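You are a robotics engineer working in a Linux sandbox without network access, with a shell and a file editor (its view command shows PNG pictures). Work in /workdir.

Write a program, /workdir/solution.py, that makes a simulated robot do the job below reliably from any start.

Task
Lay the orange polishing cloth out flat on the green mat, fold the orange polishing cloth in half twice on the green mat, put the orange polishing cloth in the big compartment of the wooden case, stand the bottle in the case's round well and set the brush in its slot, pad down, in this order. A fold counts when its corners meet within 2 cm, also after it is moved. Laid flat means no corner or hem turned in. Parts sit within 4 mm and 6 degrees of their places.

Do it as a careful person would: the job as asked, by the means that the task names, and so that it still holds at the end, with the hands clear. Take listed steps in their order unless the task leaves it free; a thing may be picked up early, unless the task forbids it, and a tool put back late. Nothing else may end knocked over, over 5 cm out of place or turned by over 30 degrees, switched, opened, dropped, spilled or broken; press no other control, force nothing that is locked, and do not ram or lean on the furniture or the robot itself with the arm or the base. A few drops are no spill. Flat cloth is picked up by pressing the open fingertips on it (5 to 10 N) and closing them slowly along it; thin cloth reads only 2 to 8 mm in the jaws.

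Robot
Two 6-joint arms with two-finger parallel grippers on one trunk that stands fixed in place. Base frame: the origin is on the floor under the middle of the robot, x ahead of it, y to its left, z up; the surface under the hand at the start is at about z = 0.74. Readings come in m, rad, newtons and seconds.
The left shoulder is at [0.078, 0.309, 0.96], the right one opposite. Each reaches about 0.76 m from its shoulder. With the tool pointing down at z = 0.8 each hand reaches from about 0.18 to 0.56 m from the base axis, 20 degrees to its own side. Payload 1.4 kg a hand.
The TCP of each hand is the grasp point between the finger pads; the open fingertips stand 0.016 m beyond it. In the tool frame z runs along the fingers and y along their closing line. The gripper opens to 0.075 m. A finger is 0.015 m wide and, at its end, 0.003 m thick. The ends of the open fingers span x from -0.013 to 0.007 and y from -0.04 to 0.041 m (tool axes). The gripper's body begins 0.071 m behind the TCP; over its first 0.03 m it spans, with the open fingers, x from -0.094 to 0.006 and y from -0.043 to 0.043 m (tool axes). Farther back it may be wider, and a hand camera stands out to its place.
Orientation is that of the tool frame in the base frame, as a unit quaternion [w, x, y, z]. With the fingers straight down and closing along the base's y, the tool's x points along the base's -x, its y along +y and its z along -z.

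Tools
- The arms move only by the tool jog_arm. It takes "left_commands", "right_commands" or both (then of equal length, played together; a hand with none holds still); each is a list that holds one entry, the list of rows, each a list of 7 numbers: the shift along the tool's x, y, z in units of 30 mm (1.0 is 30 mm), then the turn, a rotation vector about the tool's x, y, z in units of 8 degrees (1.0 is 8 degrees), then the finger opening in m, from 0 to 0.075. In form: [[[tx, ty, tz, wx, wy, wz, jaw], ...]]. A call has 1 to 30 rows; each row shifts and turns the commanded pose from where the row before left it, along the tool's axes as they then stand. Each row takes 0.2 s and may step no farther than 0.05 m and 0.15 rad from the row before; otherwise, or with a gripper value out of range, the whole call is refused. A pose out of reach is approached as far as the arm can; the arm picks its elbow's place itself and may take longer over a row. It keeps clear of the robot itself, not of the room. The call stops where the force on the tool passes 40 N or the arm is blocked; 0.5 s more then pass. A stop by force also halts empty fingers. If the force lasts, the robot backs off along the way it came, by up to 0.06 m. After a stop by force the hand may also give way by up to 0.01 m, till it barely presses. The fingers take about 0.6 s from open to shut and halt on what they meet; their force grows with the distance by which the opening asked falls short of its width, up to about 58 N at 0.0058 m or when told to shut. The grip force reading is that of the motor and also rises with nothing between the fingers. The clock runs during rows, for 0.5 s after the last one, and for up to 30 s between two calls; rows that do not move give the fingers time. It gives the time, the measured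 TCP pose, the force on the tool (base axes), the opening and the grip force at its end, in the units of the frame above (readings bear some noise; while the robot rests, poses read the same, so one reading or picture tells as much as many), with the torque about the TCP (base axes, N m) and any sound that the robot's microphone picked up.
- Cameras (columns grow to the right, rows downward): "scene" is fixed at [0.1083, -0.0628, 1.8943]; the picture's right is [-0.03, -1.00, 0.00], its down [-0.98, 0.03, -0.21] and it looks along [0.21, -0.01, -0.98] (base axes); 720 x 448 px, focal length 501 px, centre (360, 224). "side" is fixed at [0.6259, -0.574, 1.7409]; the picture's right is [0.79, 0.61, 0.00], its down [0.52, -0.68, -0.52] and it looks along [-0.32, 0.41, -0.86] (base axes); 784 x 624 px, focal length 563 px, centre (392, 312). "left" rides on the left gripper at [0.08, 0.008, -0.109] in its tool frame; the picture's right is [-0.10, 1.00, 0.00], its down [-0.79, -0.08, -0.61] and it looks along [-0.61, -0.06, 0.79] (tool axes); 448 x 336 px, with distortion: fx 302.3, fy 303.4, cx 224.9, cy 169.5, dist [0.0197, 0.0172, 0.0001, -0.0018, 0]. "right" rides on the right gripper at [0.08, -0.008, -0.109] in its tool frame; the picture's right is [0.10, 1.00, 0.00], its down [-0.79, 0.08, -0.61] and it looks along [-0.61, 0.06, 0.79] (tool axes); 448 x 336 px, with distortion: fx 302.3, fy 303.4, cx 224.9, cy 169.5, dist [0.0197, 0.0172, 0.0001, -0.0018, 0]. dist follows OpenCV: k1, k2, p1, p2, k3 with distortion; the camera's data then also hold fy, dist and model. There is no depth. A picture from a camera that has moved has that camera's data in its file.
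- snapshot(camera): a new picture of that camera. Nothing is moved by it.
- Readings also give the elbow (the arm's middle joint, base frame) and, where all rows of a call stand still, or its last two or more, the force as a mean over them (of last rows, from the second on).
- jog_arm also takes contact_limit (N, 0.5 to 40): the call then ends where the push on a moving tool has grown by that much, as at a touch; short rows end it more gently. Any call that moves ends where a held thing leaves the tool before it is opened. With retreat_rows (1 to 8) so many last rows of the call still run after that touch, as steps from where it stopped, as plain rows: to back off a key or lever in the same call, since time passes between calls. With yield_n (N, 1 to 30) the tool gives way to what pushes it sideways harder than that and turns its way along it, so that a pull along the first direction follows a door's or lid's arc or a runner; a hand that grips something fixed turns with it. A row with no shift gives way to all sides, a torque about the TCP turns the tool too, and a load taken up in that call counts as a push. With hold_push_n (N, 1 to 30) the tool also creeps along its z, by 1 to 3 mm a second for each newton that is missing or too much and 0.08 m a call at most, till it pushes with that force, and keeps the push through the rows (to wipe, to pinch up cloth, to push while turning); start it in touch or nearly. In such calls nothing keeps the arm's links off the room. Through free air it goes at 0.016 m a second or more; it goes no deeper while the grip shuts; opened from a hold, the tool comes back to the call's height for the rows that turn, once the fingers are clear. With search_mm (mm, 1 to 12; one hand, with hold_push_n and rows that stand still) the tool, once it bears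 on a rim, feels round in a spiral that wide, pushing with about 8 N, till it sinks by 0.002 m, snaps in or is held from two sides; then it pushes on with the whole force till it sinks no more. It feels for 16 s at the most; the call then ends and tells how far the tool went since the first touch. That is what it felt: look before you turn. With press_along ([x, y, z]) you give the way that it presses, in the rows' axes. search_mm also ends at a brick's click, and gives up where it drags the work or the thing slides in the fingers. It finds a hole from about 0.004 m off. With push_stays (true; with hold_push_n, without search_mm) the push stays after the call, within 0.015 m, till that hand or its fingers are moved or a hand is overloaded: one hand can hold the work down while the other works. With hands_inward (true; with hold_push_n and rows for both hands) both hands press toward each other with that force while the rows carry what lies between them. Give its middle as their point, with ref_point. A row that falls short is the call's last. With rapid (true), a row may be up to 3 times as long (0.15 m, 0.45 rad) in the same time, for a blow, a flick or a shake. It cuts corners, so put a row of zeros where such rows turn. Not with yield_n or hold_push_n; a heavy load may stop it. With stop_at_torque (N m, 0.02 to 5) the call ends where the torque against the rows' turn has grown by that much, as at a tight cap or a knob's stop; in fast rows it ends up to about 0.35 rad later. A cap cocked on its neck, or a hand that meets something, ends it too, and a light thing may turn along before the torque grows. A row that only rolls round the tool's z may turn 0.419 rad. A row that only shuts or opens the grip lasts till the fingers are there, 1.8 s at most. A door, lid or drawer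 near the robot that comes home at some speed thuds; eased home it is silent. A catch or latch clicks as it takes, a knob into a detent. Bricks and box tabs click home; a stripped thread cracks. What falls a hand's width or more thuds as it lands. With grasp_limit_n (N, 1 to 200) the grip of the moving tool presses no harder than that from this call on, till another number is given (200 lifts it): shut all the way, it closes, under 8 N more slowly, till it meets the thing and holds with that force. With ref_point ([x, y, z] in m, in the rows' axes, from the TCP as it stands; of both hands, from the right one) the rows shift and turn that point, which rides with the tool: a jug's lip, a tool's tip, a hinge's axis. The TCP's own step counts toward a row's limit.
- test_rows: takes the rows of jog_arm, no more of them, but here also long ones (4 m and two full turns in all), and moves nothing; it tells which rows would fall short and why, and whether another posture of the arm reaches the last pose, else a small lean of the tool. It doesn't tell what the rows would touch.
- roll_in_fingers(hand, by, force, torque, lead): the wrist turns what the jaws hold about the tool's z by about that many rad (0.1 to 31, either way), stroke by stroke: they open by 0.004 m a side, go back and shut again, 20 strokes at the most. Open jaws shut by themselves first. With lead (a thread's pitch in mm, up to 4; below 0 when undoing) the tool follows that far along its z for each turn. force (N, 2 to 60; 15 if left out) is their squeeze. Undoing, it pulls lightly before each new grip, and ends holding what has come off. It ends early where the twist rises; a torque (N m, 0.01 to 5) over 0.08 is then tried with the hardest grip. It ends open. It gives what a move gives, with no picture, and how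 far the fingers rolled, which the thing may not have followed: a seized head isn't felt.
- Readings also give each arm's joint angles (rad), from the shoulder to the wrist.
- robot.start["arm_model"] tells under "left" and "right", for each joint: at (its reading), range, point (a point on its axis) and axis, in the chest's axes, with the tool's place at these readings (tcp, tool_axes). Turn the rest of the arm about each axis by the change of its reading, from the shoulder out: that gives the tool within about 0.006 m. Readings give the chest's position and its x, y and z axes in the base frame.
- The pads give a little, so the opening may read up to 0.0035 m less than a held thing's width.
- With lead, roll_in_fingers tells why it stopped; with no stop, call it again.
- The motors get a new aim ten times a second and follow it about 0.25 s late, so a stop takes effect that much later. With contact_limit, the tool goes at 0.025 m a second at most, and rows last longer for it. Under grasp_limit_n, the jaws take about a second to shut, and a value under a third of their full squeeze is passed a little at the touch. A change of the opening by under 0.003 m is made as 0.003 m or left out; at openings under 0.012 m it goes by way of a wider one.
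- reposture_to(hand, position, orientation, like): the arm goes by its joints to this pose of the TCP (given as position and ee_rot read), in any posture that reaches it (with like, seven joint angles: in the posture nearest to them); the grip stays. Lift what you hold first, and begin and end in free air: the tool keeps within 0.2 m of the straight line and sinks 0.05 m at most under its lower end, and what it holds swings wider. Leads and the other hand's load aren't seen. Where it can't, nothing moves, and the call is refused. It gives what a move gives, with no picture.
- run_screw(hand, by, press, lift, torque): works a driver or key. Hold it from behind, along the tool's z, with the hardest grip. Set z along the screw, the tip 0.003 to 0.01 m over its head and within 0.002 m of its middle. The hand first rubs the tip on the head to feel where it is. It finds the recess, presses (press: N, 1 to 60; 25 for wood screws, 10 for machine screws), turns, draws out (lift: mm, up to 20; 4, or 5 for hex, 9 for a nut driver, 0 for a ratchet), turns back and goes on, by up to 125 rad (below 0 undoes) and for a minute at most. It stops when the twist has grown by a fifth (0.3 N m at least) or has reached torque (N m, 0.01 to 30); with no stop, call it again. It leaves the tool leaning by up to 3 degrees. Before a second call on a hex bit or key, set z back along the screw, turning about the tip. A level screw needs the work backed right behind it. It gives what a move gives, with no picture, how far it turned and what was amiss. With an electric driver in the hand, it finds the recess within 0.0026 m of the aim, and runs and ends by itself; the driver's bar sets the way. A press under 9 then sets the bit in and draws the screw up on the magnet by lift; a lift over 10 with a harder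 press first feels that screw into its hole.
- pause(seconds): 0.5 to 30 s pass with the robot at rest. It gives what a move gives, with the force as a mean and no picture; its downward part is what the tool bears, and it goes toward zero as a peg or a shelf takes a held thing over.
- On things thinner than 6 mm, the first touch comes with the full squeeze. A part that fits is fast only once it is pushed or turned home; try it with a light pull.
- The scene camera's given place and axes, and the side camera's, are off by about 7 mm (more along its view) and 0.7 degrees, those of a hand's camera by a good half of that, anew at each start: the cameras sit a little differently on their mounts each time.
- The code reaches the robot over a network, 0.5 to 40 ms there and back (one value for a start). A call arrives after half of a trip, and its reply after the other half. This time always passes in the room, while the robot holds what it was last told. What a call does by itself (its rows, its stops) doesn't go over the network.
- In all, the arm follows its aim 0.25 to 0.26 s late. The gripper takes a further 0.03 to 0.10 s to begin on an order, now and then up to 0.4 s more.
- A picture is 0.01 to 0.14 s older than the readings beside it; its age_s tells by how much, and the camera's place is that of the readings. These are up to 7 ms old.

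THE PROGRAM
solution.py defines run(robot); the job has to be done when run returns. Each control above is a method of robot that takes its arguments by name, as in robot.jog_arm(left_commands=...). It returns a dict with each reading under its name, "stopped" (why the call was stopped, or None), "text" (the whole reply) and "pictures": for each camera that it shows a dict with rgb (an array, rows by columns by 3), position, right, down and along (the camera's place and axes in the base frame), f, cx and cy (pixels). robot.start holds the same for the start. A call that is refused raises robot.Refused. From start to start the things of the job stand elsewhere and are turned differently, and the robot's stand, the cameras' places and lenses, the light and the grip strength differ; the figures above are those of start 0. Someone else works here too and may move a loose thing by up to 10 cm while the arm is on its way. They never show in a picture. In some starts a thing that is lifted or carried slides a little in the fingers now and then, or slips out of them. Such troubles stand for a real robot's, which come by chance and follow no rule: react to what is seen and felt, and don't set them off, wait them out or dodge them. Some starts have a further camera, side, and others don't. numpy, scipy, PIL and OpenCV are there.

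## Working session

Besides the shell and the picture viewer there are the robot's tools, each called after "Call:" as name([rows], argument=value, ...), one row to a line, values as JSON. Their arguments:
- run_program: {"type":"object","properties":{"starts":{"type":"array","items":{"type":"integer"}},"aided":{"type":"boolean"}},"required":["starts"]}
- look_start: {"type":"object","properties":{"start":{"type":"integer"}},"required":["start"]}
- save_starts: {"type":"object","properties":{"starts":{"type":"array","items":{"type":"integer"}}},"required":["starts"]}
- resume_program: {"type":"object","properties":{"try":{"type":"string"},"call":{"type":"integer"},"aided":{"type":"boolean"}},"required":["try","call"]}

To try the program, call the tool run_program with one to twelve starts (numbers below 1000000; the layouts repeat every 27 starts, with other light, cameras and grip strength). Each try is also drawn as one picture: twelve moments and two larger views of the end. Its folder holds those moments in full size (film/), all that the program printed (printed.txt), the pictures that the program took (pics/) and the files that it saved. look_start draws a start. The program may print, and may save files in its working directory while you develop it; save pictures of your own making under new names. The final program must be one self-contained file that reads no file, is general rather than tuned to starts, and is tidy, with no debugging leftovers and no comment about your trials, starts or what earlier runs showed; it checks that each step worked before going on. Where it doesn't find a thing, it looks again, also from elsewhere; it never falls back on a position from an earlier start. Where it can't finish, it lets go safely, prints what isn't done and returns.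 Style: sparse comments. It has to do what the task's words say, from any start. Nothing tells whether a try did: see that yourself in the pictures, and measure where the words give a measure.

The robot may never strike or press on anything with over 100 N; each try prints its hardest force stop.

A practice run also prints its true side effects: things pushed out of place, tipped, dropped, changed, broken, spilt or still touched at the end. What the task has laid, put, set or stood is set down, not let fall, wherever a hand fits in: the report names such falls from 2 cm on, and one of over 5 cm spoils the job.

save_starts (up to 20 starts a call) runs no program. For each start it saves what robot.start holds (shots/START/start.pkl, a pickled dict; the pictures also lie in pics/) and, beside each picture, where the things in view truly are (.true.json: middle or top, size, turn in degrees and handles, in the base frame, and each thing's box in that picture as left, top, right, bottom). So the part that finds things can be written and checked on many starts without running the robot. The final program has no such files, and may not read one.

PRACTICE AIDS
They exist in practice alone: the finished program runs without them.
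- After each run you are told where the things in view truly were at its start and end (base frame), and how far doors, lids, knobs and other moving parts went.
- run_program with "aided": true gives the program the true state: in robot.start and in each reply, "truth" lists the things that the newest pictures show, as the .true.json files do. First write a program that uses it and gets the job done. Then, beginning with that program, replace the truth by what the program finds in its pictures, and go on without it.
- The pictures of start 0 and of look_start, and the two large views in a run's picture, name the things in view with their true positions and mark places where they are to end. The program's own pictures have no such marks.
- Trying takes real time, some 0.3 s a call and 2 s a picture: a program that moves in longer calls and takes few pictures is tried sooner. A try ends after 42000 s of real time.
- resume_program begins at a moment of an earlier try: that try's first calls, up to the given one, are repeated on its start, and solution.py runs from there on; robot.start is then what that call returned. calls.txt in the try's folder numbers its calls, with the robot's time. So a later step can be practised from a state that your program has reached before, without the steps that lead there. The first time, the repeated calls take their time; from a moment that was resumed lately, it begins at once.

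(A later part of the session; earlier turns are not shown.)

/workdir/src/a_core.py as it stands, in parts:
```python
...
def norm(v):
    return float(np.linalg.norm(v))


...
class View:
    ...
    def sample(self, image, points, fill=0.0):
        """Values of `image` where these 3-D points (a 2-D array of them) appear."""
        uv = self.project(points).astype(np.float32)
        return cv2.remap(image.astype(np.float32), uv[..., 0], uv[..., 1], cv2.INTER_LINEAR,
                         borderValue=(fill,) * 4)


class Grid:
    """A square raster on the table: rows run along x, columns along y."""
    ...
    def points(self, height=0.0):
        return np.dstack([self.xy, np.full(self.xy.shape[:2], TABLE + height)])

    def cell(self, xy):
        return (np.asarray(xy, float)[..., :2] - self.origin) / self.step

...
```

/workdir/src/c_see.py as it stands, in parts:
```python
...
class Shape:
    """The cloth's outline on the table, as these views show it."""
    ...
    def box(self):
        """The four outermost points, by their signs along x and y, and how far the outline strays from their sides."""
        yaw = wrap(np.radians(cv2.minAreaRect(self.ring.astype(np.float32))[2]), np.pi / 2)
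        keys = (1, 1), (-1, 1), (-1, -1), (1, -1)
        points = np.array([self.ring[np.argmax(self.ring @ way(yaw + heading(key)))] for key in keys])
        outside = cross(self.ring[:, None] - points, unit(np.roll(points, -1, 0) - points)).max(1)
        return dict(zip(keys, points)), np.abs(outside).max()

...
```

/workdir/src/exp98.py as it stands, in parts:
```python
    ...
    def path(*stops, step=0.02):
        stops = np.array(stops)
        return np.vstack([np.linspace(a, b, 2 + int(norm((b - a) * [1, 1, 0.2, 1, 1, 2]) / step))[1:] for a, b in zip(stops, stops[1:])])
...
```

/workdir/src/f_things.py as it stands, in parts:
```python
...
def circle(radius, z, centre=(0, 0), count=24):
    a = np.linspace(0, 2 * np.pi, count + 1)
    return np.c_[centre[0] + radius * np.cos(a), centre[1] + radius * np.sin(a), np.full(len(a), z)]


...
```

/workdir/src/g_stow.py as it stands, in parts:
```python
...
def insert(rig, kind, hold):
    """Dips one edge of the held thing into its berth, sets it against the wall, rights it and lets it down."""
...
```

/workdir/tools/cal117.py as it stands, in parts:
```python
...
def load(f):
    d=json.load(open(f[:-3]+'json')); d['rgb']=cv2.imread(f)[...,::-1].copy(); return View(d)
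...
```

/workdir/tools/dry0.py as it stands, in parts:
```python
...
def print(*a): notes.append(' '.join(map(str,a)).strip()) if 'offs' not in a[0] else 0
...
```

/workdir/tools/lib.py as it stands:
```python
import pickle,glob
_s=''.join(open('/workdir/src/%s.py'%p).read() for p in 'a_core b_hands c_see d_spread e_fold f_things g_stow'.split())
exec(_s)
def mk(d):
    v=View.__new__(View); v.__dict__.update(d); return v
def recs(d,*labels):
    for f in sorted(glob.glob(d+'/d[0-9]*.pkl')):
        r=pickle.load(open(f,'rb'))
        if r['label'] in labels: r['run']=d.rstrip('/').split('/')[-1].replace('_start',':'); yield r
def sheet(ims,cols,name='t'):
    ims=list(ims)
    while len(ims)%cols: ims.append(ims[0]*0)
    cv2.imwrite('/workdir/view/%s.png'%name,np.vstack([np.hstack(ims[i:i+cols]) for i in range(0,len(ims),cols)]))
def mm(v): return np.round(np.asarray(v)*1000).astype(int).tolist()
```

```bash
cd /workdir; cat tools/f7.py; grep -n "^def inspect" -A22 src/*.py | grep -v "^src/old\|^src/exp" | cut -d- -f3- | head -40; grep -n "^def survey" -A22 src/d_spread.py; grep -n "^def chroma" -A8 src/a_core.py; grep -n "^class View" -A62 src/a_core.py | cut -d- -f2-
```

```text
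import sys; sys.path.insert(0,'/workdir/tools')
from lib import *
ims=[]
for d in sorted(glob.glob('/workdir/runs/'+sys.argv[1])):
    L=open(d+'/log.txt').read(); R=list(recs(d,'sq','bay')); last=None
    for r in R:
        if last==r['label'] and r['n']-n<60: continue
        if r['label']=='bay' and last!='sq': continue
        last,n=r['label'],r['n']
        v=mk(r['views'][0]); t=r['truth']['orange polishing cloth']; c=np.array(t['centre'][:2])-r['truth']['green mat']['top'][:2]+r['mat'][0]
        if r['label']=='bay' and c[1]-r['mat'][0][1]<0.2: continue
        g=Grid(c,0.09,0.0006); im=v.sample(v.rgb[...,::-1],g.points(0.006+0.01*(last=='bay')))[::-1,::-1]
        im=np.clip((im-im[100:200,100:200].mean((0,1)))*2+im[100:200,100:200].mean((0,1)),0,255).astype(np.uint8).copy()
        o=r['own']
        for p in 300-g.cell(o): cv2.circle(im,(int(p[1]),int(p[0])),2,(255,0,0),-1)
        cv2.putText(im,'%s %d s%d'%(r['run'],r['n'],mm(np.linalg.norm(o[:,None]-o,axis=2).max())),(3,12),0,0.4,(255,255,255),1); ims.append(im)
sheet(ims,6)
src/g_stow.py:5:def inspect(rig, arm, point, height=0.15, slant=0.42):
    """A picture from the hand, taken as steeply over the point as the arm can."""
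    for tilt in np.arange(-0.1, 1.0, 0.05):
        R = tool(arm.bearing(point), tilt)
        sight, p = R @ unit([-slant, 0, 1]), point - R @ arm.lens
        pose = p + sight * (TABLE + height - (p + R @ POINT)[2]) / sight[2], R
        if arm.margin(pose) > 0.1 and clear(rig, pose):
            break
    rig.swing({arm: pose})
    return rig.look(arm)


def vantages(rig):
    """Ever new sets of pictures: from the fixed cameras, then from the hand at several places."""
    for spot in (None, None, (0, 0.3), (0, 0.5), (0.15, 0.55), (0.15, 0.3), None):
        if spot is None:
            rig.park()
            yield rig.overview() + [rig.look(rig.left)]
        else:
            yield [inspect(rig, rig.left, at(rig.mat.point(*spot)), 0.22)]


def locate_case(rig):
9:def survey(rig, arms=()):
10-    views = rig.overview() + [rig.look(arm) for arm in arms]
11-    shape = Shape(views, Grid(rig.mat.point(0, -0.1), 0.48, 0.0015), rig.obstacles)
12-    keep(rig, 'survey', views)  # DEV
13-    return shape
14-
15-
16-def search(rig):
17-    """Looks for the cloth with the fixed cameras, then with each hand; None if the left hand has fetched it."""
18-    spots = ((rig.right, (0, -0.3)), (rig.right, (-0.15, -0.1)), (rig.right, (0.15, -0.4)), (rig.left, (-0.15, 0.1)),
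19-             (rig.left, (0.15, 0.2)), (rig.left, (0, 0.5)))
20-    shape = survey(rig)
21-    if shape.area < 0.003 and fetch(rig):
22-        return None
23-    for arm, spot in spots:
24-        if shape.area > 0.001:
25-            return shape
26-        xy = rig.mat.point(*spot)
27-        shape = Shape([inspect(rig, arm, at(xy), 0.25)], Grid(xy, 0.3, 0.0015), rig.obstacles)
28-        rig.park()
29-    raise Failed("the cloth is not to be seen")
30-
31-
370:def chroma(rgb, blur=0.7):
371-    """Redness, yellowness and brightness, all as logarithms."""
372-    log = np.log(cv2.GaussianBlur(rgb.astype(np.float32), (0, 0), blur) + 4)
373-    return np.dstack([log[..., 0] - log[..., 1], log[..., 1] - log[..., 2], log[..., 0]])
374-
375-
376-def mat_edge(view):
377-    """Sub-pixel points where the mat meets the bare table."""
378-    green, light, mask = greenness(view.rgb)
79:class View:
    """A picture with the pose of its camera."""

    def __init__(self, pic):
        self.rgb = np.asarray(pic["rgb"])
        self.pos = np.array(pic["position"], float)
        axes = np.array([pic["right"], pic["down"], pic["along"]], float).T
        self.R = Rotation.from_matrix(axes).as_matrix()
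        self.K = np.array([[pic["f"], 0, pic["cx"] - 0.5],
                           [0, pic.get("fy", pic["f"]), pic["cy"] - 0.5], [0, 0, 1]], float)
        self.dist = np.array(pic.get("dist", np.zeros(5)), float)
        self.hidden = np.zeros(self.rgb.shape[:2], np.uint8)

    def hide(self, points):
        hull = cv2.convexHull(np.round(self.project(points)).astype(np.int32))
        cv2.fillConvexPoly(self.hidden, hull, 1)
        cv2.polylines(self.hidden, [hull], True, 1, 4)

    def tones(self, pixels):
        tones = chroma(self.rgb, 0.6 * pixels) * np.float32([2, 1.5, 1])
        return np.where(self.hidden[..., None], np.nan, tones)

    def rays(self, uv):
        uv = np.asarray(uv, float).reshape(-1, 1, 2)
        flat = cv2.undistortPoints(uv, self.K, self.dist).reshape(-1, 2)
        return unit(np.c_[flat, np.ones(len(flat))])

    def hit(self, uv, height=0.0):
        d = self.rays(uv) @ self.R.T
        return self.pos + d * ((TABLE + height - self.pos[2]) / np.minimum(d[:, 2], -1e-3))[:, None]

    def project(self, points):
        c = (np.asarray(points, float) - self.pos) @ self.R
        z = np.maximum(c[..., 2], 1e-3)
        x, y = np.clip(c[..., 0] / z, -3, 3), np.clip(c[..., 1] / z, -3, 3)
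        k1, k2, p1, p2, k3 = self.dist
        r2 = np.minimum(x * x + y * y, 1.5)
        gain = 1 + r2 * (k1 + r2 * (k2 + r2 * k3))
        u = x * gain + 2 * p1 * x * y + p2 * (r2 + 2 * x * x)
        v = y * gain + p1 * (r2 + 2 * y * y) + 2 * p2 * x * y
        uv = np.stack([u * self.K[0, 0] + self.K[0, 2], v * self.K[1, 1] + self.K[1, 2]], -1)
        uv[c[..., 2] < 1e-3] = -1e4
        return uv

    def sample(self, image, points, fill=0.0):
        """Values of `image` where these 3-D points (a 2-D array of them) appear."""
        uv = self.project(points).astype(np.float32)
        return cv2.remap(image.astype(np.float32), uv[..., 0], uv[..., 1], cv2.INTER_LINEAR,
                         borderValue=(fill,) * 4)


class Grid:
    """A square raster on the table: rows run along x, columns along y."""

    def __init__(self, centre, half, step):
        self.step = step
        self.origin = np.array(centre[:2], float) - half
        n = int(round(2 * half / step)) + 1
        self.xy = self.origin + np.stack(np.mgrid[:n, :n], -1) * step

    def points(self, height=0.0):
        return np.dstack([self.xy, np.full(self.xy.shape[:2], TABLE + height)])
```

```bash
cd /workdir; cat > tools/f14.py <<'E'
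import sys; sys.path.insert(0,'/workdir/tools')
from lib import *
D=[]
for d in sorted(glob.glob('/workdir/runs/'+sys.argv[1])):
    D+=[{k:v for k,v in r.items()} for r in recs(d,'sq','sqc','bay','bay3','sq2','sq3','bay2')]
pickle.dump(D,open('/workdir/view/ver.pkl','wb'))
import collections
print(collections.Counter((r['run'][:3],r['label']) for r in D))
E
python3 tools/f14.py '26[1-5]_*'
cat > tools/f15.py <<'E'
import sys; sys.path.insert(0,'/workdir/tools')
from lib import *
D=pickle.load(open('/workdir/view/ver.pkl','rb')); ims=[]
for r in D:
    if r['label'] not in sys.argv[1:]: continue
    o=r['own']; s=np.linalg.norm(o[:,None]-o,axis=2).max()
    if s>0.07: continue
    v=mk(r['views'][0]); g=Grid(o.mean(0),0.045,0.0003); im=v.sample(v.rgb[...,::-1],g.points(0.004+0.01*(r['label'][0]=='b')))[::-1,::-1]
    im=np.clip(im*1.25,0,255).astype(np.uint8).copy()
    for p in 300-g.cell(o): cv2.circle(im,(int(p[1]),int(p[0])),2,(255,0,0),-1)
    cv2.putText(im,'%s %s s%d'%(r['run'],r['label'],mm(s)),(3,12),0,0.4,(255,255,255),1); ims.append(im)
sheet(ims,6)
E
python3 tools/f15.py sqc sq3 bay3
```

```text
Counter({('261', 'sq'): 50, ('261', 'bay'): 22, ('265', 'bay'): 10, ('265', 'sqc'): 8, ('265', 'sq'): 8, ('265', 'bay3'): 7, ('263', 'sq'): 6, ('263', 'bay'): 6, ('263', 'bay2'): 6, ('263', 'bay3'): 6, ('264', 'sqc'): 1, ('264', 'sq'): 1, ('264', 'bay'): 1, ('264', 'bay3'): 1})
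```

View /workdir/view/t.png

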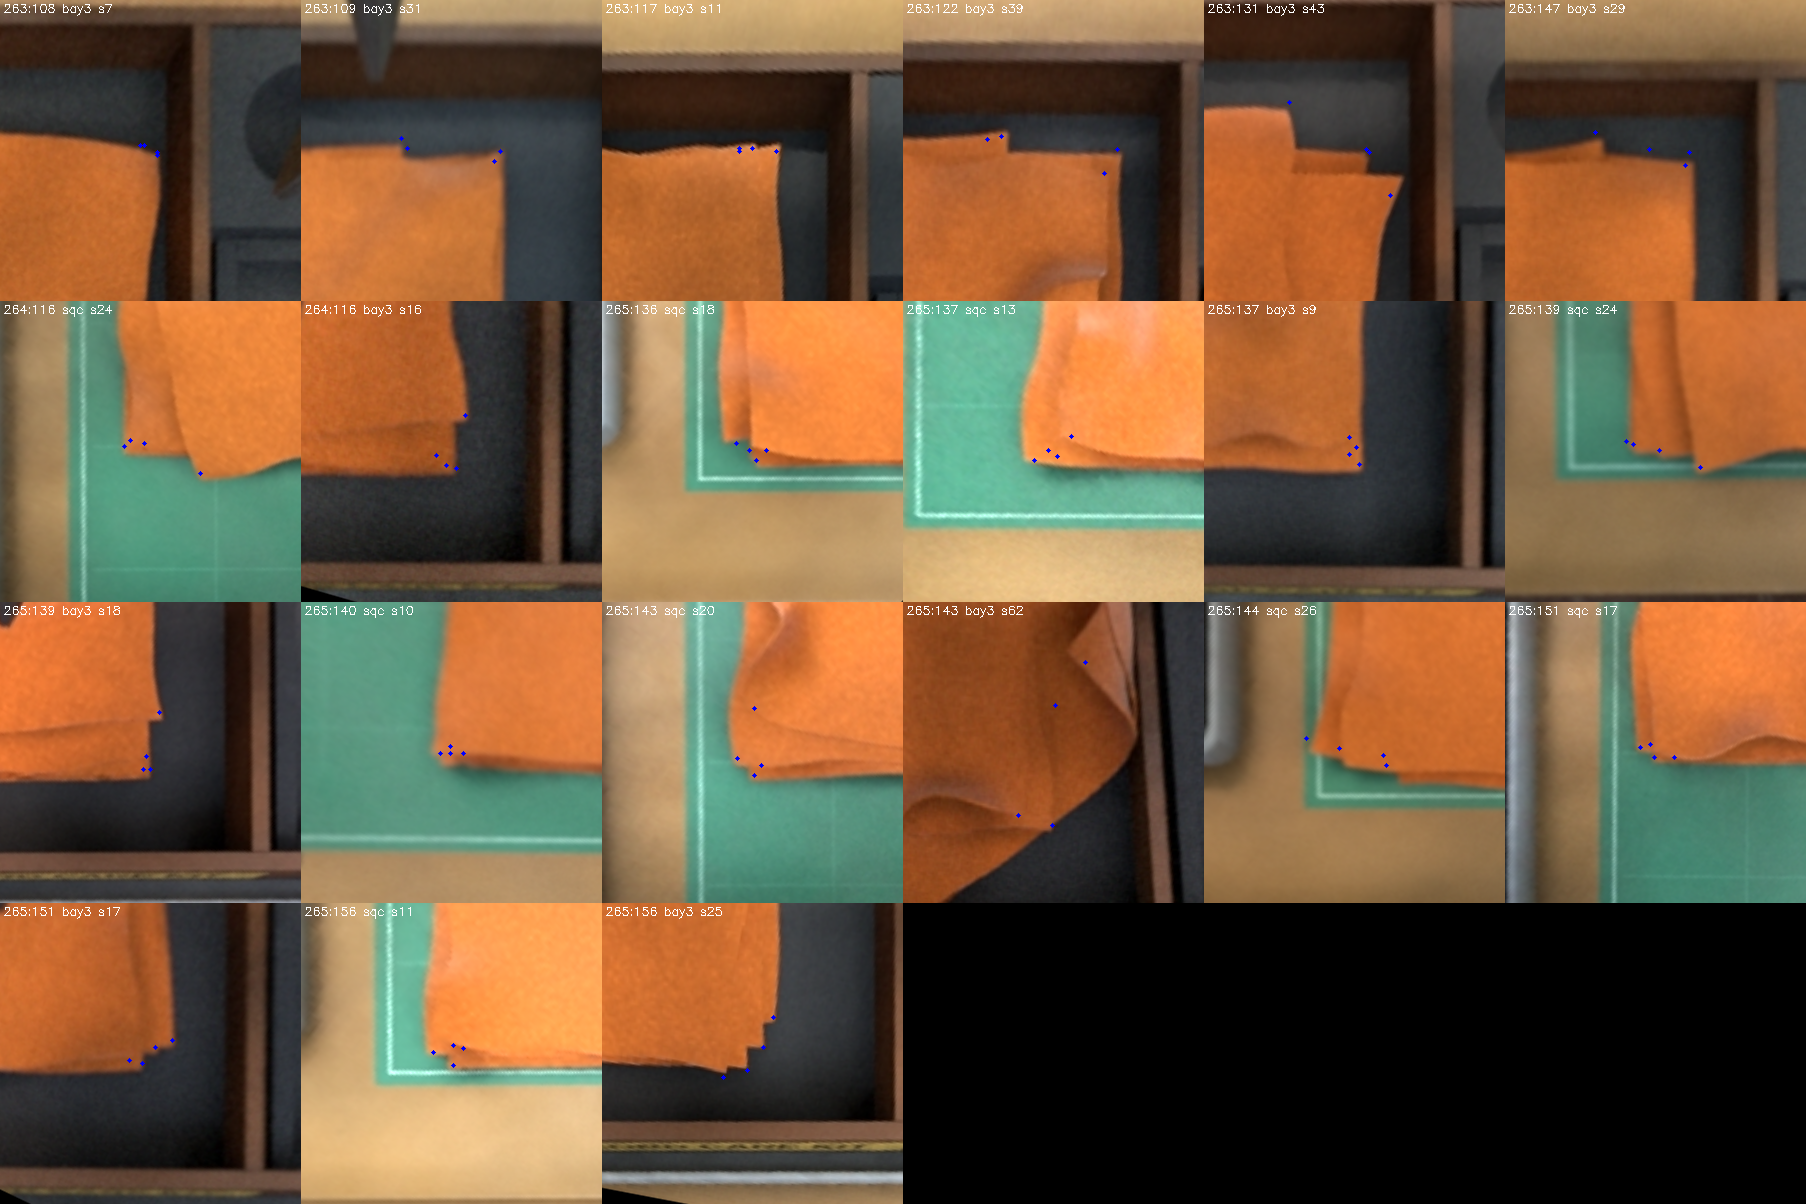

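```bash
cd /workdir; for s in 149 156; do echo == $s; sed -e 's/ \[\[.*//; s/  */ /g' runs/265_start$s/log.txt | cut -c1-100 | tr '\n' '|'; echo; done
```

```text
== 149
[45 55s] cal|[53 65s] free area 0.22 stray 24 open 0.24 top 54| take right [-39, -377] c2 miss 56 body -3.1 tilt 0.00 gap 42 w 22|[68 92s] trail right far 0.224 open 0.35 top 45| take left [-134, -52] c1 miss 43 body 0.0 tilt 0.55 gap 40 w 19| ! stopped 76 row 3 (left hand): the held thing left the tool; the commanded pose is now the ['carry|[85 127s] hang 0.300 of 0.300 open 0.16 top 259|[92 137s] folded open 0.43 top 31| corners [([54, -174], 359, 3.5, 0.91, 'T'), ([-166, -159], 415, 12.4, 0.99, 'T'), ([87, -102], 288,| ! 93 left hand out of reach, approached as far as the arm can: row 3 (row 3: the arm would meet the| ! 94 left hand out of reach, approached as far as the arm can: row 1 (row 1: the arm would meet the| ! 96 left hand out of reach, approached as far as the arm can: row 1 (row 1: the arm would meet the| ! 97 left hand out of reach, approached as far as the arm can: row 1 (row 1: the arm would meet the|[102 147s] free area 0.42 stray 43 open 0.43 top 31|[110 166s] wiped -105c 0.43 open 0.45 top 23|[118 183s] wiped 78 0.44 open 0.45 top 24|[126 202s] wiped -103c 0.43 open 0.45 top 23|[134 220s] wiped 168 0.43 open 0.43 top 40|[142 238s] wiped 45 0.54 open 0.56 top 30|[150 256s] wiped 201 0.78 open 0.79 top 21|[158 273s] wiped 36 0.81 open 0.81 top 20|[166 290s] wiped 219 0.79 open 0.79 top 16|[166 290s] relay 0 open 0.79 top 16| ! stopped 172 row 3 (right hand): the held thing left the tool; the commanded pose is now the ['pin| take left [-120, 147] c0 miss 0 body 0.8 tilt 0.30 gap 46 w 19| take right [-127, -45] c1 miss 2 body -0.8 tilt 0.30 gap 46 w 23|[180 322s] hang 0.193 of 0.194 open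 0.14 top 262|[186 327s] lying 155 open 0.73 top 43|[196 346s] free area 0.79 stray 12 open 0.79 top 26|[204 365s] wiped 183 0.83 open 0.83 top 20|[204 365s] relay 1 open 0.83 top 20| take left [49, 139] c3 miss 1 body -0.8 tilt 0.45 gap 46 w 20| take right [42, -112] c2 miss 1 body 0.8 tilt 0.30 gap 46 w 19|[223 406s] hang 0.239 of 0.238 open 0.21 top 256|[229 410s] lying 195 open 0.83 top 32|[236 419s] over1 open 0.81 top 13|[245 437s] free area 0.99 stray 32 open 0.99 top 13|[253 452s] wiped 333 0.88 open 0.88 top 16|[253 452s] relay 0 open 0.88 top 16| take left [-93, 107] c3 miss 1 body 0.8 tilt 0.30 gap 46 w 20| take right [-45, -133] c2 miss 4 body -0.8 tilt 0.30 gap 46 w 19|[265 476s] hang 0.233 of 0.231 open 0.15 top 254|[271 480s] lying 180 open 0.78 top 34|[278 493s] over1 open 0.74 top 12|[287 511s] free area 0.98 stray 31 open 0.98 top 13|[295 526s] wiped 333 0.91 open 0.91 top 13|[295 526s] relay 1 open 0.91 top 13| take left [43, 139] c0 miss 4 body -0.8 tilt 0.35 gap 46 w 19| take right [34, -106] c1 miss 37 body 0.8 tilt 0.30 gap 46 w 17|[314 566s] hang 0.218 of 0.218 open 0.15 top 257|[320 571s] lying 146 open 0.69 top 38|[328 589s] free area 0.69 stray 9 open 0.70 top 26|[336 608s] wiped 180 0.86 open 0.87 top 17|[344 624s] wiped 228 0.92 open 0.92 top 27|[344 624s] stretch misfit 11 skew 20 open 0.92 top 27|[351 638s] stretch misfit 16 skew -18 open 0.94 top 27|EXC <run_path>.Failed: dev limit [('main', 2468), ('spread', 1488), ('smooth', 1444), ('stretch', 13|
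== 156
[45 53s] cal|[53 63s] free area 0.24 stray 51 open 0.26 top 51| take right [-69, -403] c2 miss 65 body -3.1 tilt 0.00 gap 42 w 23|[68 91s] trail right far 0.258 open 0.38 top 51| take left [-88, 35] c0 miss 2 body 0.0 tilt 0.50 gap 40 w 23|[81 125s] hang 0.268 of 0.277 open 0.24 top 266|[88 134s] folded open 0.39 top 48| corners [([-93, 51], 164, 7.8, 0.98, 'T'), ([5, 161], 18, 24.0, 0.99, ''), ([-50, 82], 112, 34.4, 0| take right [-95, 52] c1 miss 0 body -0.8 tilt 0.50 gap 46 w 16|[101 159s] hang 0.214 of 0.214 open 0.22 top 259|[107 163s] lying 206 open 0.83 top 46|[114 172s] over1 open 0.84 top 12|[123 188s] free area 1.00 stray 3 open 0.99 top 10|[123 188s] stretch misfit 3 skew 7 open 0.99 top 10|[130 201s] stretch misfit 2 skew -2 open 0.99 top 7|[130 201s] flat open 0.99 top 7| setback fold_once the cloth was out of reach|[139 213s] fold_once [3, 67, 66, 66] open 1.00 top 6| [149] tent l [104, 107] true [98, -109] [-50, -50] w 16| [150] tent r [107, 106] true [108, -103] [-52, -52] w 16|[150 237s] pinched open 0.82 top 43| [156] free1 258/259|[162 255s] fold_once [74, 6, 67, 68] open 0.51 top 15| end option 10 0.07 toe z 0 base [1, 1, 1] par 2.3| ruck 66 64 room 7 at 37| in 36 [39, 19, 0]| clamp w 18| bite 18| [178] up w 18 0.00| [182] free2 9/11| goal [-144, 153]|[187 292s] fold_twice [93, 63, 63, 3] open 0.27 top 16| square 9/11 4 [133, 131]| [200] turned 7/10|[205 319s] turn_square [97, 124, 63, 4] open 0.27 top 15| [215] under 6/11| [220] wedged 0 w21 7/9| setback pack1 the left hand did not get under all layers|[227 350s] pack1 [97, 66, 66, 11] open 0.25 top 24| unmoved 121| [233] under 14/14| [238] wedged 0 w28 14/16| [240] bay 25/26|[247 378s] pack1 None open 0.22 top 48| bay 23/25 16 [152, 131] [87, 75]|[249 380s] PACKED False 23/25 open 0.22 top 48|[270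 413s] trail left far 0.241 open 0.33 top 67| take right [-4, -42] c0 miss 5 body -3.1 tilt 0.45 gap 40 w 25|[283 438s] hang 0.268 of 0.275 open 0.22 top 268|[290 445s] folded open 0.37 top 40| corners [([36, 197], 298, 16.0, 0.98, ''), ([21, -93], 8, 17.5, -0.84, ''), ([6, 197], 298, 18.4, 0| take left [-60, 98] c3 miss 64 body 0.8 tilt 0.40 gap 46 w 32| take left [-55, 103] c1 miss 61 body 0.7 tilt 0.45 gap 46 w 28| take left [-60, 100] c3 miss 68 body -0.0 tilt 0.60 gap 46 w 23|[317 498s] hang 0.174 of 0.174 open 0.19 top 266|[323 504s] lying 90 open 0.46 top 38|[331 517s] free area 0.50 stray 26 open 0.51 top 31|[340 536s] wiped 112c 0.72 open 0.73 top 19|[348 556s] wiped 186 0.77 open 0.79 top 21|[356 574s] wiped 174 0.78 open 0.79 top 22|[364 592s] wiped 357 0.77 open 0.79 top 23|[364 592s] relay 1 open 0.79 top 23| take left [48, 86] c1 miss 37 body 3.0 tilt 0.65 gap 46 w 18| take right [12, -106] c0 miss 3 body 0.8 tilt 0.30 gap 46 w 0| take right [20, -85] c0 miss 15 body 0.8 tilt 0.50 gap 56 w 25|EXC <run_path>.Failed: dev limit [('main', 2468), ('spread', 1495), ('relay', 1363), ('lay_flat', 12|
```

```bash
cd /workdir; sed -n 31,500p src/d_spread.py
```

```text
def lane(rig):
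    """Where across the mat both arms work best."""
    return np.clip(-rig.mat.centre[1], -0.035, 0.035)


def remote(rig):
    """From 0 to 1: how much the mat strains the left arm's reach."""
    return np.interp(norm(rig.mat.centre - rig.left.base), (0.58, 0.62), (0, 1))


def inside(xy, inward, closing, gap):
    """The spot nearest to a corner at which both open fingertips stand on the cloth."""
    sides = [way(heading(inward) + turn) for turn in (-np.pi / 4, np.pi / 4)]
    return xy + sum(u * (HEM + 0.003 * abs(cross(u, closing)) + gap / 2 * abs(u @ closing)) for u in sides)


def closer(rig, arm, xy, inward, within=0.015):
    """The corner near `xy` as the hand's camera shows it, or None if there is no cloth there."""
    view = rig.look(arm)
    close = Shape([view], Grid(xy, 0.09, 0.0007), rig.obstacles)
    keep(rig, 'close', [view], xy=xy, corner=True)  # DEV
    if close.area < 0.001 or np.linalg.norm(close.ring - xy, axis=1).min() > 0.04:
        return None
    for c in close.corners:
        if norm(c.xy - xy) < within and c.known > 0.5 and c.blunt < 0.01:
            return c.xy, c.inward
    return close.ring[np.argmin(np.linalg.norm(close.ring - xy, axis=1))], inward


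def take(rig, corners, gap=GAP, slack=0.7, single=False):
    """Each arm pinches its corner (xy, inward, turn), the ridge being turned from the corner's middle line."""
    depth = dict.fromkeys(corners, 0.0)

    def places(arms):
        found = {}
        for arm in arms:
            xy, inward, turn = corners[arm]
            xy, ridge = xy + depth[arm] * inward, heading(inward) + turn
            spot = inside(xy, inward, way(ridge + np.pi / 2), gap)
            R = pinch_tool(rig, arm, spot, ridge, slack, 0.3 * (len(corners) - 1))
            R = pinch_tool(rig, arm, spot, ridge, 1.5, 0.3) if R is None else R
            if R is None:
                print('   no tool', arm.side, mm(xy - rig.mat.centre))  # DEV
                return None
            found[arm] = inside(xy, inward, R[:2, 1], gap), R
            arm.body = wrap(heading(inward) - facing(R))
        return found

    corners = dict(corners)
    for attempt in range(3):
        arms = [arm for arm in corners if not arm.holding]
        plan = places(arms)
        if plan is None or not hover(rig, {arm: ((xy + corners[arm][0]) / 2, R) for arm, (xy, R) in plan.items()}, gap):
            return False
        for arm in arms:
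            seen = closer(rig, arm, *corners[arm][:2])
            if seen is None:
                print('   not there')  # DEV
                return False
            corners[arm] = (*seen, corners[arm][2])
        plan = places(arms)
        if plan is None:
            return False
        if pinch(rig, plan, gap) is None:
            return False
        for arm in arms: d = np.linalg.norm(_data[-1]['own'][:, :2] - corners[arm][0], axis=1); print('   take', arm.side, mm(corners[arm][0] - rig.mat.centre), 'c%d miss %d' % (d.argmin(), 1000 * d.min()), 'body %.1f tilt %.2f gap %d' % (arm.body, np.arccos(-plan[arm][1][2, 2]), gap * 1000), 'w %d' % (arm.width * 1e4))  # DEV
        again = [arm for arm in arms if not arm.holding or single and attempt < 2 and arm.width > ONE_LAYER]
        if not again:
            return True
        gap = min(gap + 0.01 * any(not arm.holding for arm in again), 0.06)
        for arm in again:
            depth[arm] += 0.02 * bool(arm.holding)
        let_go(rig, again, gap)
    return False


def release(rig, arms):
    let_go(rig, arms)
    rig.park(*arms)


def put_down(rig):
    """Lowers whatever cloth the hands hold to the mat before they let go."""
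    arms = [arm for arm in rig.arms if arm.holding]
    if arms:
        middle = np.mean([tip(arm)[:2] for arm in arms], 0)
        shift = rig.mat.point(*np.clip(rig.mat.local(middle), (-0.08, -0.3), (0.1, 0.08))) - middle
        carry(rig, {arm: [[*(tip(arm)[:2] + shift), height, facing(arm.aim[1])] for height in (tip(arm)[2], 0.015)]
                    for arm in arms})
    release(rig, rig.arms)


def trail(rig, arm, length):
    """Lets the cloth hang from one hand and draws it out on the table, its tail towards the other arm."""
    mat, s = rig.mat, arm.sign
    start = mat.point(-0.09, -0.12 * s + (s < 0) * 0.03)
    start[1] = np.clip(start[1], -0.18, 0.06)
    along = unit([np.interp(mat.centre[0], (0.5, 0.575), (0.42, 0.42 if s > 0 else 0.1)), 0.9 * s])
    yaw = heading(-along) - arm.body
    carry(rig, {arm: [[*(tip(arm)[:2] + start) / 2, 0.28, yaw], [*start, 0.35, yaw]]}, rest=1)
    shake(rig, [arm], (0, 0, -0.08))
    carry(rig, {arm: [[*(start + along * 0.12), length - 0.04, yaw],
                      [*(start + along * (length + 0.07)), 0.035 + 0.015 * s, yaw]]}, speed=0.15, least=0.45, skew=0.6)


def sweep(rig, span, path, inward, **options):
    """Takes both hands abreast through waypoints (x on the mat, height)."""
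    paths = {arm: [[*rig.mat.point(x, lane(rig) + arm.sign * span / 2), height, -arm.sign * inward - arm.body]
                   for x, height in path] for arm in rig.arms}

    def room(leaning):
        return min(apart({arm: reach(rig, arm, w[:2], w[2], w[3], *leaning) for arm, w in zip(paths, stop)})
                   for stop in zip(*paths.values()))

    leanings = (0.4, 0), (0.45, 0.4), (0.5, 0.8), (0.7, 0.4), (0.8, 0.8)
    least, skew = next((leaning for leaning in leanings if room(leaning) > 0.025), None) or max(leanings, key=room)
    carry(rig, paths, least=least, skew=skew, **options)


def between(rig):
    return norm((tip(rig.left) - tip(rig.right))[:2])


def shake(rig, arms, jerk):
    rig.send({arm: [((arm.command[0] + k * np.array(jerk), arm.command[1]), 0) for k in (1, 0, 1, 0, 1, 0, 0, 0)]
              for arm in arms}, rapid=True)


def hang(rig, longest, x, inward):
    """Lifts the cloth and parts the hands till it is taut between them; returns their span."""
    span = min(between(rig), longest)
    sweep(rig, span, [(0.0, 0.22)], inward, rest=1)
    while span < longest + 0.02 and span - between(rig) < 0.02:
        span += 0.02
        sweep(rig, span, [(0.0, 0.22)], inward, rest=1)
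    span = min(between(rig) - 0.006, longest)
    sweep(rig, span, [(x, 0.24)], inward, rest=1)
    shake(rig, rig.arms, (-0.09 * np.sign(x), 0, 0))
    say(rig, '  hang %.3f of %.3f' % (between(rig), span))  # DEV
    return span


def lay_away(rig, inward):
    """Draws the cloth down on the mat away from the robot, which brings its lowest corners to the front."""
    span = hang(rig, 0.3, -0.14, inward)
    sweep(rig, span, [(-0.05, 0.165), (min(0.085, 0.59 - rig.mat.centre[0]), 0.015)], inward, speed=0.15)


def lay_flat(rig, inward):
    """Draws the cloth towards the robot till its near hem hangs over the table's edge, where it falls open."""
    span = hang(rig, 0.238, 0.12, inward)
    sweep(rig, span, [(0.02, 0.165), (-0.08, 0.08)], inward, speed=0.15)
    sweep(rig, span, [(-0.12, 0.05), (rig.edge, 0.04), (rig.edge - 0.01, 0.015)], inward, speed=0.15)
    shape = survey(rig, rig.arms)
    lying = np.where(shape.mask, rig.mat.local(shape.grid.xy)[..., 0] - rig.edge, 0).max(0)
    say(rig, '  lying %d' % (1e3 * np.median(lying[lying > 0]) if lying.any() else 0))  # DEV
    if (lying > 0.65 * SIDE).sum() <= (lying > 0).sum() / 2:
        sweep(rig, span, [(-0.1, 0.14), (0.11, 0.24), (0.05, 0.165), (-0.09, 0.015)], inward)
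    release(rig, rig.arms)


def draw_up(rig, shape):
    """Drags the cloth by its far corners from the table's edge to the middle of the mat."""
    corners = shape.box()[0]
    half = np.array([SIDE, min(norm(corners[1, 1] - corners[1, -1]) + 0.012, SIDE)]) / 2
    with suppress(Setback):
        drag_corners(rig, corners, half, (1, 1), (1, -1))
    release(rig, rig.arms)
    return survey(rig)


def corner_goal(rig, half, key):
    centre = -0.007 - 0.009 * remote(rig), lane(rig)
    return rig.mat.point(*(centre + half * np.array(key)))


def drag_corners(rig, corners, half, *keys):
    yaw = heading(corners[1, 1] - corners[1, -1] + corners[-1, 1] - corners[-1, -1]) - np.pi / 2
    stroke(rig, {arm: (corners[key] - 0.02 * way(yaw + heading(key)), corner_goal(rig, half, key) - 0.02 * unit(key))
                 for arm, key in zip(rig.arms, keys)})


def first_hold(rig, shape, tried):
    for c, arm in product(shape.corners, (rig.right, rig.left)):
        fresh = all(norm(c.xy - xy) > 0.015 for xy in tried)
        if fresh and c.known > 0.5 and pinch_tool(rig, arm, c.xy + 0.03 * c.inward, heading(c.inward)) is not None:
            tried.append(c.xy)
            return take(rig, {arm: (c.xy, c.inward, 0)}, 0.042)
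    tried.clear()
    return False


def take_top(rig, arms, xy, floor=0.0):
    """Pinches the cloth away from its rim, where the upper layer comes up alone."""
    for arm in arms:
        pose = reach(rig, arm, xy, floor, arm.bearing(xy), 0.1)
        if arm.margin(pose) > 0.05 and pose[1][2, 2] < -0.7:
            arm.body = 0.0
            rig.swing({arm: reach(rig, arm, xy, 0.09, arm.bearing(xy), np.arccos(-pose[1][2, 2]))}, jaw=0.04)
            return pinch(rig, {arm: (xy, pose[1])}, 0.04, 5.0, floor + 0.003, 0.02)
    return False


def take_tail(rig, holder):
    """The free hand takes the corner that is farthest from the other one's hold."""
    length = 0.27
    for _ in range(3):
        trail(rig, holder, length)
        shape, grip = survey(rig), tip(holder)[:2]
        must(shape.area > 0.001, "the cloth is hidden")
        far = np.linalg.norm(shape.ring - grip, axis=1)
        say(rig, 'trail %s far %.3f' % (holder.side, far.max()))  # DEV
        if far.max() < 0.17:
            break
        tails = [(c.xy, c.inward) for c in shape.corners if norm(c.xy - grip) > far.max() - 0.03]
        xy, inward = tails[0] if tails else (shape.ring[np.argmax(far)], shape.inward[np.argmax(far)])
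        if take(rig, {rig.other(holder): (xy, inward, 0)}, 0.04):
            return True
        release(rig, [rig.other(holder)])
        length = np.clip(far.max() - 0.015, 0.19, 0.3)
    return False


def open_out(rig, holder):
    """The holder changes over to a corner next to the other hand's; the cloth is then laid down by these two."""
    lay_away(rig, np.pi / 2)
    holder, free = rig.other(holder), holder
    let_go(rig, [free])
    peer(rig, free, rig.mat.point(0, lane(rig)))
    shape, grip = survey(rig, [free]), tip(holder)[:2]
    say(rig, 'folded')  # DEV
    print('   corners', [(mm(c.xy - rig.mat.centre), mm(norm(c.xy - grip)), round(float(c.cost), 1), round(float(max(u @ unit(grip - c.xy) for u in c.sides)), 2), 'T' if np.linalg.norm(own(rig)[:, :2] - c.xy, axis=1).min() < 0.01 else '') for c in shape.corners[:3]])  # DEV
    c = next((c for c in shape.corners if 0.14 < norm(c.xy - grip) < 0.26 and c.xy[0] < grip[0] - 0.07), None)
    if c and take(rig, {free: (c.xy, c.inward, np.pi / 4 * np.sign(cross(c.inward, grip - c.xy)))}, single=True):
        lay_flat(rig, np.pi / 4)


def peer(rig, arm, xy):
    """Turns the hand's camera on this place from the arm's own side, clear of the other hand."""
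    for tilt in (0.0, 0.15, 0.3, 0.45):
        R = tool(arm.bearing(xy) - 0.5 * arm.sign, tilt)
        pose = at(xy) - R @ (arm.lens + 0.33 * unit([-0.6, 0, 0.8])), R
        if arm.margin(pose) > 0.05 and clear(rig, pose) and apart({arm: pose, rig.other(arm): rig.other(arm).aim}) > 0.04:
            return rig.swing({arm: pose})
    return rig.park(arm)


def stretch(rig, shape):
    """Drags the corners, two opposite ones at a time, to where those of the flat cloth belong. Wrinkles that would
    skew the folds make one diagonal short; that one is pulled farther."""
    short, extra, last, misfits = 1 if shape.skew() > 0 else -1, 0.0025, None, []
    for _ in range(5):
        _, yaw, misfit = shape.misfit(FLAT)
        misfits.append(misfit)
        skew = short * shape.skew()
        say(rig, '  stretch misfit %d skew %d' % (1000 * shape.misfit(FLAT, 0.004)[2], 1000 * skew))  # DEV
        stuck = len(misfits) > 2 and misfits[-1] > max(0.6 * misfits[-3], 0.007 + rig.curl)
        if stuck or last and is_flat(rig, shape) and -0.009 < skew < 0.001:
            break
        extra += 0.004 * (skew > 0.001)
        last = short if skew > 0.001 or last != short and skew > -0.009 else -short
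        last = last if abs(yaw - rig.mat.yaw) < 0.25 else -int(np.sign(yaw))
        drag_corners(rig, shape.box()[0], SIDE / 2 + extra * (last == short), (-last, 1), (last, -1))
        shape = survey(rig)
        must(shape.area > 0.5 * SIDE ** 2, "the cloth has been rumpled")
    return shape


def is_flat(rig, shape):
    centre, yaw, misfit = shape.misfit(FLAT, rig.curl)
    return (misfit < 0.0065 and abs(yaw - rig.mat.yaw) < 0.12 and abs(rig.mat.local(centre)[1] - lane(rig)) < 0.02
            and (np.abs(rig.mat.local(shape.ring)) < MAT_HALF).all() and shape.chamfer(FLAT) < 0.007 + rig.curl)


def slide_near(rig, shape):
    """Brings the cloth's far corners within reach."""
    corners, inner = shape.box()[0], shape.grid.xy[shape.depth() > 0.018]
    back = rot([0, 0, np.pi / 2 - heading(corners[1, 1] - corners[1, -1])])[:2, :2]
    strokes = {}
    for arm in rig.arms:
        spots = inner[workable(rig, arm, inner)]
        must(len(spots), "the cloth is out of reach")
        xy = spots[np.argmin(np.linalg.norm(spots - 0.4 * corners[-1, arm.sign] - 0.6 * corners[1, arm.sign], axis=1))]
        x, y = back @ (xy - (corners[1, 1] + corners[1, -1]) / 2)
        strokes[arm] = xy, rig.mat.point(max(0.03 + x, rig.edge + 0.015), np.clip(lane(rig) / 2 + y, -0.2, 0.14))
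    stroke(rig, strokes)
    shape = survey(rig)
    must(shape.area > 0.001, "the cloth is hidden")
    return shape


def relay(rig, shape, again):
    """Takes a half spread cloth by the hem that shows best and lays it anew. Large flaps fall open as it hangs;
    small ones that are tucked under come on top when it is turned over."""
    frame = cv2.boxPoints(cv2.minAreaRect(shape.ring.astype(np.float32)))
    lacks = {key: np.linalg.norm(frame - xy, axis=1).min() for key, xy in shape.box()[0].items()}
    end = -1 if max(lacks[1, 1], lacks[1, -1]) > max(0.04, lacks[-1, 1], lacks[-1, -1]) else 1
    say(rig, 'relay %d' % (end > 0))  # DEV
    corners = (slide_near(rig, shape) if end > 0 else shape).box()[0]
    ahead = heading(corners[end, 1] - corners[end, -1]) + end * np.pi / 2
    turns = {arm: end * arm.sign * np.pi / 4 for arm in rig.arms}
    must(take(rig, {arm: (corners[end, arm.sign], way(ahead + turn), turn) for arm, turn in turns.items()}, slack=0.6),
         "the hands did not get hold of the corners")
    if again and end < 0:
        lay_away(rig, np.pi / 4)
        release(rig, rig.arms)
    else:
        lay_flat(rig, np.pi / 2 + end * np.pi / 4)


def workable(rig, arm, xy):
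    """Where the fingertips may bear on the table."""
    x, y = rig.mat.local(xy).T
    beside_case = y < np.interp(x, (0.07, 0.11), (0.145, 0.19))
    past_trunk = (xy[:, 0] > 0.33) | (arm.sign * xy[:, 1] > 0.03)
    in_reach = np.linalg.norm(xy - arm.base, axis=1) < 0.66
    return (x > rig.edge + 0.015) & (y > -0.3) & beside_case & past_trunk & in_reach


def wipe(rig, shape, through, course):
    """One hand draws the cloth back to the middle of the mat by its rim and pins it there. The other wipes away
    from it, which unrolls the flaps that lie on top."""
    arm, pin = rig.arms if np.sin(course) > 0.2 * np.cos(course) else rig.arms[::-1]
    along = way(course)
    line = through + np.arange(-0.45, 0.3, 0.001)[:, None] * along
    depth = shape.grid.value(shape.depth(), line)
    free = {hand: np.nonzero(workable(rig, hand, line))[0] for hand in rig.arms}
    spots = free[pin][depth[free[pin]] > 0.014]
    must(len(spots) and len(free[arm]), "the cloth is out of reach")
    flap = int(np.clip(1000 * (0.38 - np.ptp(shape.ring @ along)), 30, 130))
    end = np.nonzero(depth > 0)[0][-1] + flap
    back = max(1000 * (line[spots[0]] - rig.mat.point(-0.02, 0)) @ along + 120, end - max(flap - 50, 0) - free[arm][-1])
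    back = int(np.clip(back, 0, spots[0] - free[pin][0]))
    held, end = spots[0] - back, end - back
    start = max(held + 25, end - 2 * flap - 20)

    def pair(places, heights, aside=0.0):
        poses = {}
        for hand in (arm, pin, arm):
            xy = line[int(np.clip(places[hand is arm], *free[hand][[0, -1]]))] + [0, aside * hand.sign]
            poses[hand] = nearest(rig, hand, xy, heights[hand is arm], tool(0, 0.15, -0.55 * hand.sign),
                                  poses.get(rig.other(hand)))
        if apart(poses) > 0.015:
            return poses
        must(places[1] - places[0] < 80, "there is no room for both hands")
        return pair((places[0], places[1] + 15), heights, aside)

    def go(*stages):
        must(rig.move({hand: [stage[hand] for stage in stages] for hand in rig.arms}, speed=0.12))

    first = spots[0], max(spots[0] + 25, start)
    steps = [(pair((i, max(i + 25, start)), (0.001, 0.04)), (4, 0)) for i in np.r_[[spots[0]] * 2, spots[0]:held:-14]]
    steps += [(pair((held, start), (0.001, height)), (7, 0)) for height in (0.04, 0.02, 0.006)]
    steps += [(pair((held, i), (0.001, 0.001)), (7, 1.5)) for i in np.r_[start, start:end:20, end, end]]
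    must(rig.swing(pair(first, (0.08, 0.08), 0.04), jaw=0))
    go(pair(first, (0.035, 0.05)), pair(first, (0.008, 0.04)))
    must(rig.send({hand: [(hand.pressing(poses[hand], push[hand is arm]), 0) for poses, push in steps]
                   for hand in rig.arms}))
    go(*(pair((held, end), (height, height)) for height in (0.015, 0.06)))


def creases(shape):
    """The straight stretches of the outline that are not hems, as (middle, outward course), the likeliest first."""
    found, yaw = [], np.radians(cv2.minAreaRect(shape.ring.astype(np.float32))[2])
    for course in np.radians(np.arange(0, 360, 3)):
        far = shape.ring @ way(course)
        brink = shape.ring[far > far.max() - 0.004]
        side = cross(way(course), brink)
        ends = brink[[side.argmin(), side.argmax()]]
        squared = any(c.cost < 5 and np.linalg.norm(ends - c.xy, axis=1).min() < 0.02 for c in shape.corners)
        aligned = shape.area > 0.75 * SIDE ** 2 and abs(wrap(course - yaw, np.pi / 2)) < 0.3
        weight = 0 if np.ptp(far) > 0.235 and (squared or aligned) else 0.3 if squared else 1
        found.append((np.ptp(side), weight, ends.mean(0), course))
    longest = ndi.maximum_filter1d([f[0] for f in found], 13, mode="wrap")
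    found = [f for f, most in zip(found, longest) if f[0] == most > 0.022 and f[1]]
    return [f[2:] for f in sorted(found, key=lambda f: -f[0] * f[1])]


def smooth(rig, shape):
    """Wipes across each crease of the outline till none of them opens any farther, and stretches the cloth if it is open."""
    vain, stretched = [], False
    for _ in range(14):
        astray = shape.centre - rig.mat.point(-0.02, 0)
        targets = [(shape.centre, heading(astray))] * (norm(astray) > 0.08)
        targets += [t for t in creases(shape) if all(abs(wrap(t[1] - course)) > 0.5 for course in vain)]
        if not targets:
            if stretched or shape.area < 0.83 * SIDE ** 2 or shape.box()[1] > 0.022:
                break
            shape, stretched = stretch(rig, shape), True
            if is_flat(rig, shape):
                break
            continue
        try:
            wipe(rig, shape, *targets[0])
        except Setback as s:
            print('   wipe setback', s)  # DEV
            if norm(astray) > 0.08:
                break
        finally:
            back_off(rig, rig.arms)
            rig.park()
        area, shape, stretched = shape.area, survey(rig), False
        must(shape.area > 0.001, "the cloth is hidden")
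        say(rig, 'wiped %d%s %.2f' % (np.degrees(targets[0][1]), 'c' * (norm(astray) > 0.08), shape.area / SIDE ** 2))  # DEV
        gain = (shape.area - area) / SIDE ** 2
        vain = [] if gain > 0.12 else vain + [targets[0][1]] * bool(gain < 0.035)
    return shape


def spread(rig, layered):
    """Works the cloth open till it lies flat. Flaps that are tucked under come on top as it is turned over."""
    tried, relays, trails = [], 0, 0
    for _ in range(60):
        try:
            holder = next((arm for arm in rig.arms if arm.holding), None)
            if holder and trails < 3:
                release(rig, [rig.other(holder)])
                relays, trails = 0, trails + 1
                layered = not take_tail(rig, holder)
                if not layered:
                    open_out(rig, holder)
            put_down(rig)
            trails, shape = 0, search(rig)
            if shape is None:
                continue
            local = rig.mat.local(shape.ring)
            if local[:, 0].min() < rig.edge + 0.008 and np.abs(local[:, 1]).max() < 0.25:
                say(rig, 'over1')  # DEV
                shape = draw_up(rig, shape)
                must(shape.area > 0.001, "the cloth is hidden")
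            say(rig, 'free area %.2f stray %d' % (shape.area / SIDE ** 2, 1000 * shape.box()[1]))  # DEV
            if shape.area > 0.6 * layered * SIDE ** 2 and norm(shape.centre - rig.mat.centre) < 0.17:
                shape = smooth(rig, shape)
            if is_flat(rig, shape):
                return shape
            if shape.misfit(FLAT, 0.02)[2] < 0.009:
                rig.curl = min(rig.curl + 0.003, 0.012)
            if shape.area > 0.53 * SIDE ** 2 and relays < 4:
                relays += 1
                relay(rig, shape, relays % 2 == 0)
            elif not (layered and take_top(rig, rig.arms[::-1], shape.deepest())):
                release(rig, rig.arms)
                layered = not first_hold(rig, survey(rig) if layered else shape, tried)
        except Setback as setback:
            print("Trying again:", setback)
    raise Failed("the cloth would not lie flat")
```

```bash
cd /workdir; cat > tools/f16.py <<'E'
import sys; sys.path.insert(0,'/workdir/tools')
from lib import *
ims=[]; ns=[int(a) for a in sys.argv[2:]]
for r in recs('/workdir/runs/'+sys.argv[1],'survey'):
    if r['n'] not in ns and not (len(ns)==2 and ns[0]<=r['n']<=ns[1]): continue
    V=[mk(v) for v in r['views']]; g=Grid(r['mat'][0],0.22,0.0015); im=V[0].sample(V[0].rgb[...,::-1],g.points(0.002))[::-1,::-1].astype(np.uint8).copy()
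    s=Shape(V,g); N=len(im)-1
    if s.area>0.001:
        for p in N-g.cell(s.ring[::5]): im[int(p[0]),int(p[1])]=255
        for p in N-g.cell(np.array(list(s.box()[0].values()))): cv2.circle(im,(int(p[1]),int(p[0])),4,(0,0,0),1)
    if r['own'] is not None:
        for p in N-g.cell(r['own']): cv2.circle(im,(int(p[1]),int(p[0])),2,(255,0,0),-1)
    cv2.putText(im,'%d'%r['n'],(3,12),0,0.45,(255,255,255),1); ims.append(im)
sheet(ims,6)
E
python3 tools/f16.py 265_start149 236 245 253 278 287 295; grep -n "\[245\|\[287" runs/265_start149/log.txt
```

```text
37:[245 437s] free area 0.99 stray 32 open 0.99 top 13 [[117,163,1],[108,-58,1],[-88,-130,7],[-134,117,1]] w [250, 250]
45:[287 511s] free area 0.98 stray 31 open 0.98 top 13 [[117,162,1],[107,-57,1],[-91,-129,2],[-131,123,1]] w [250, 250]
```

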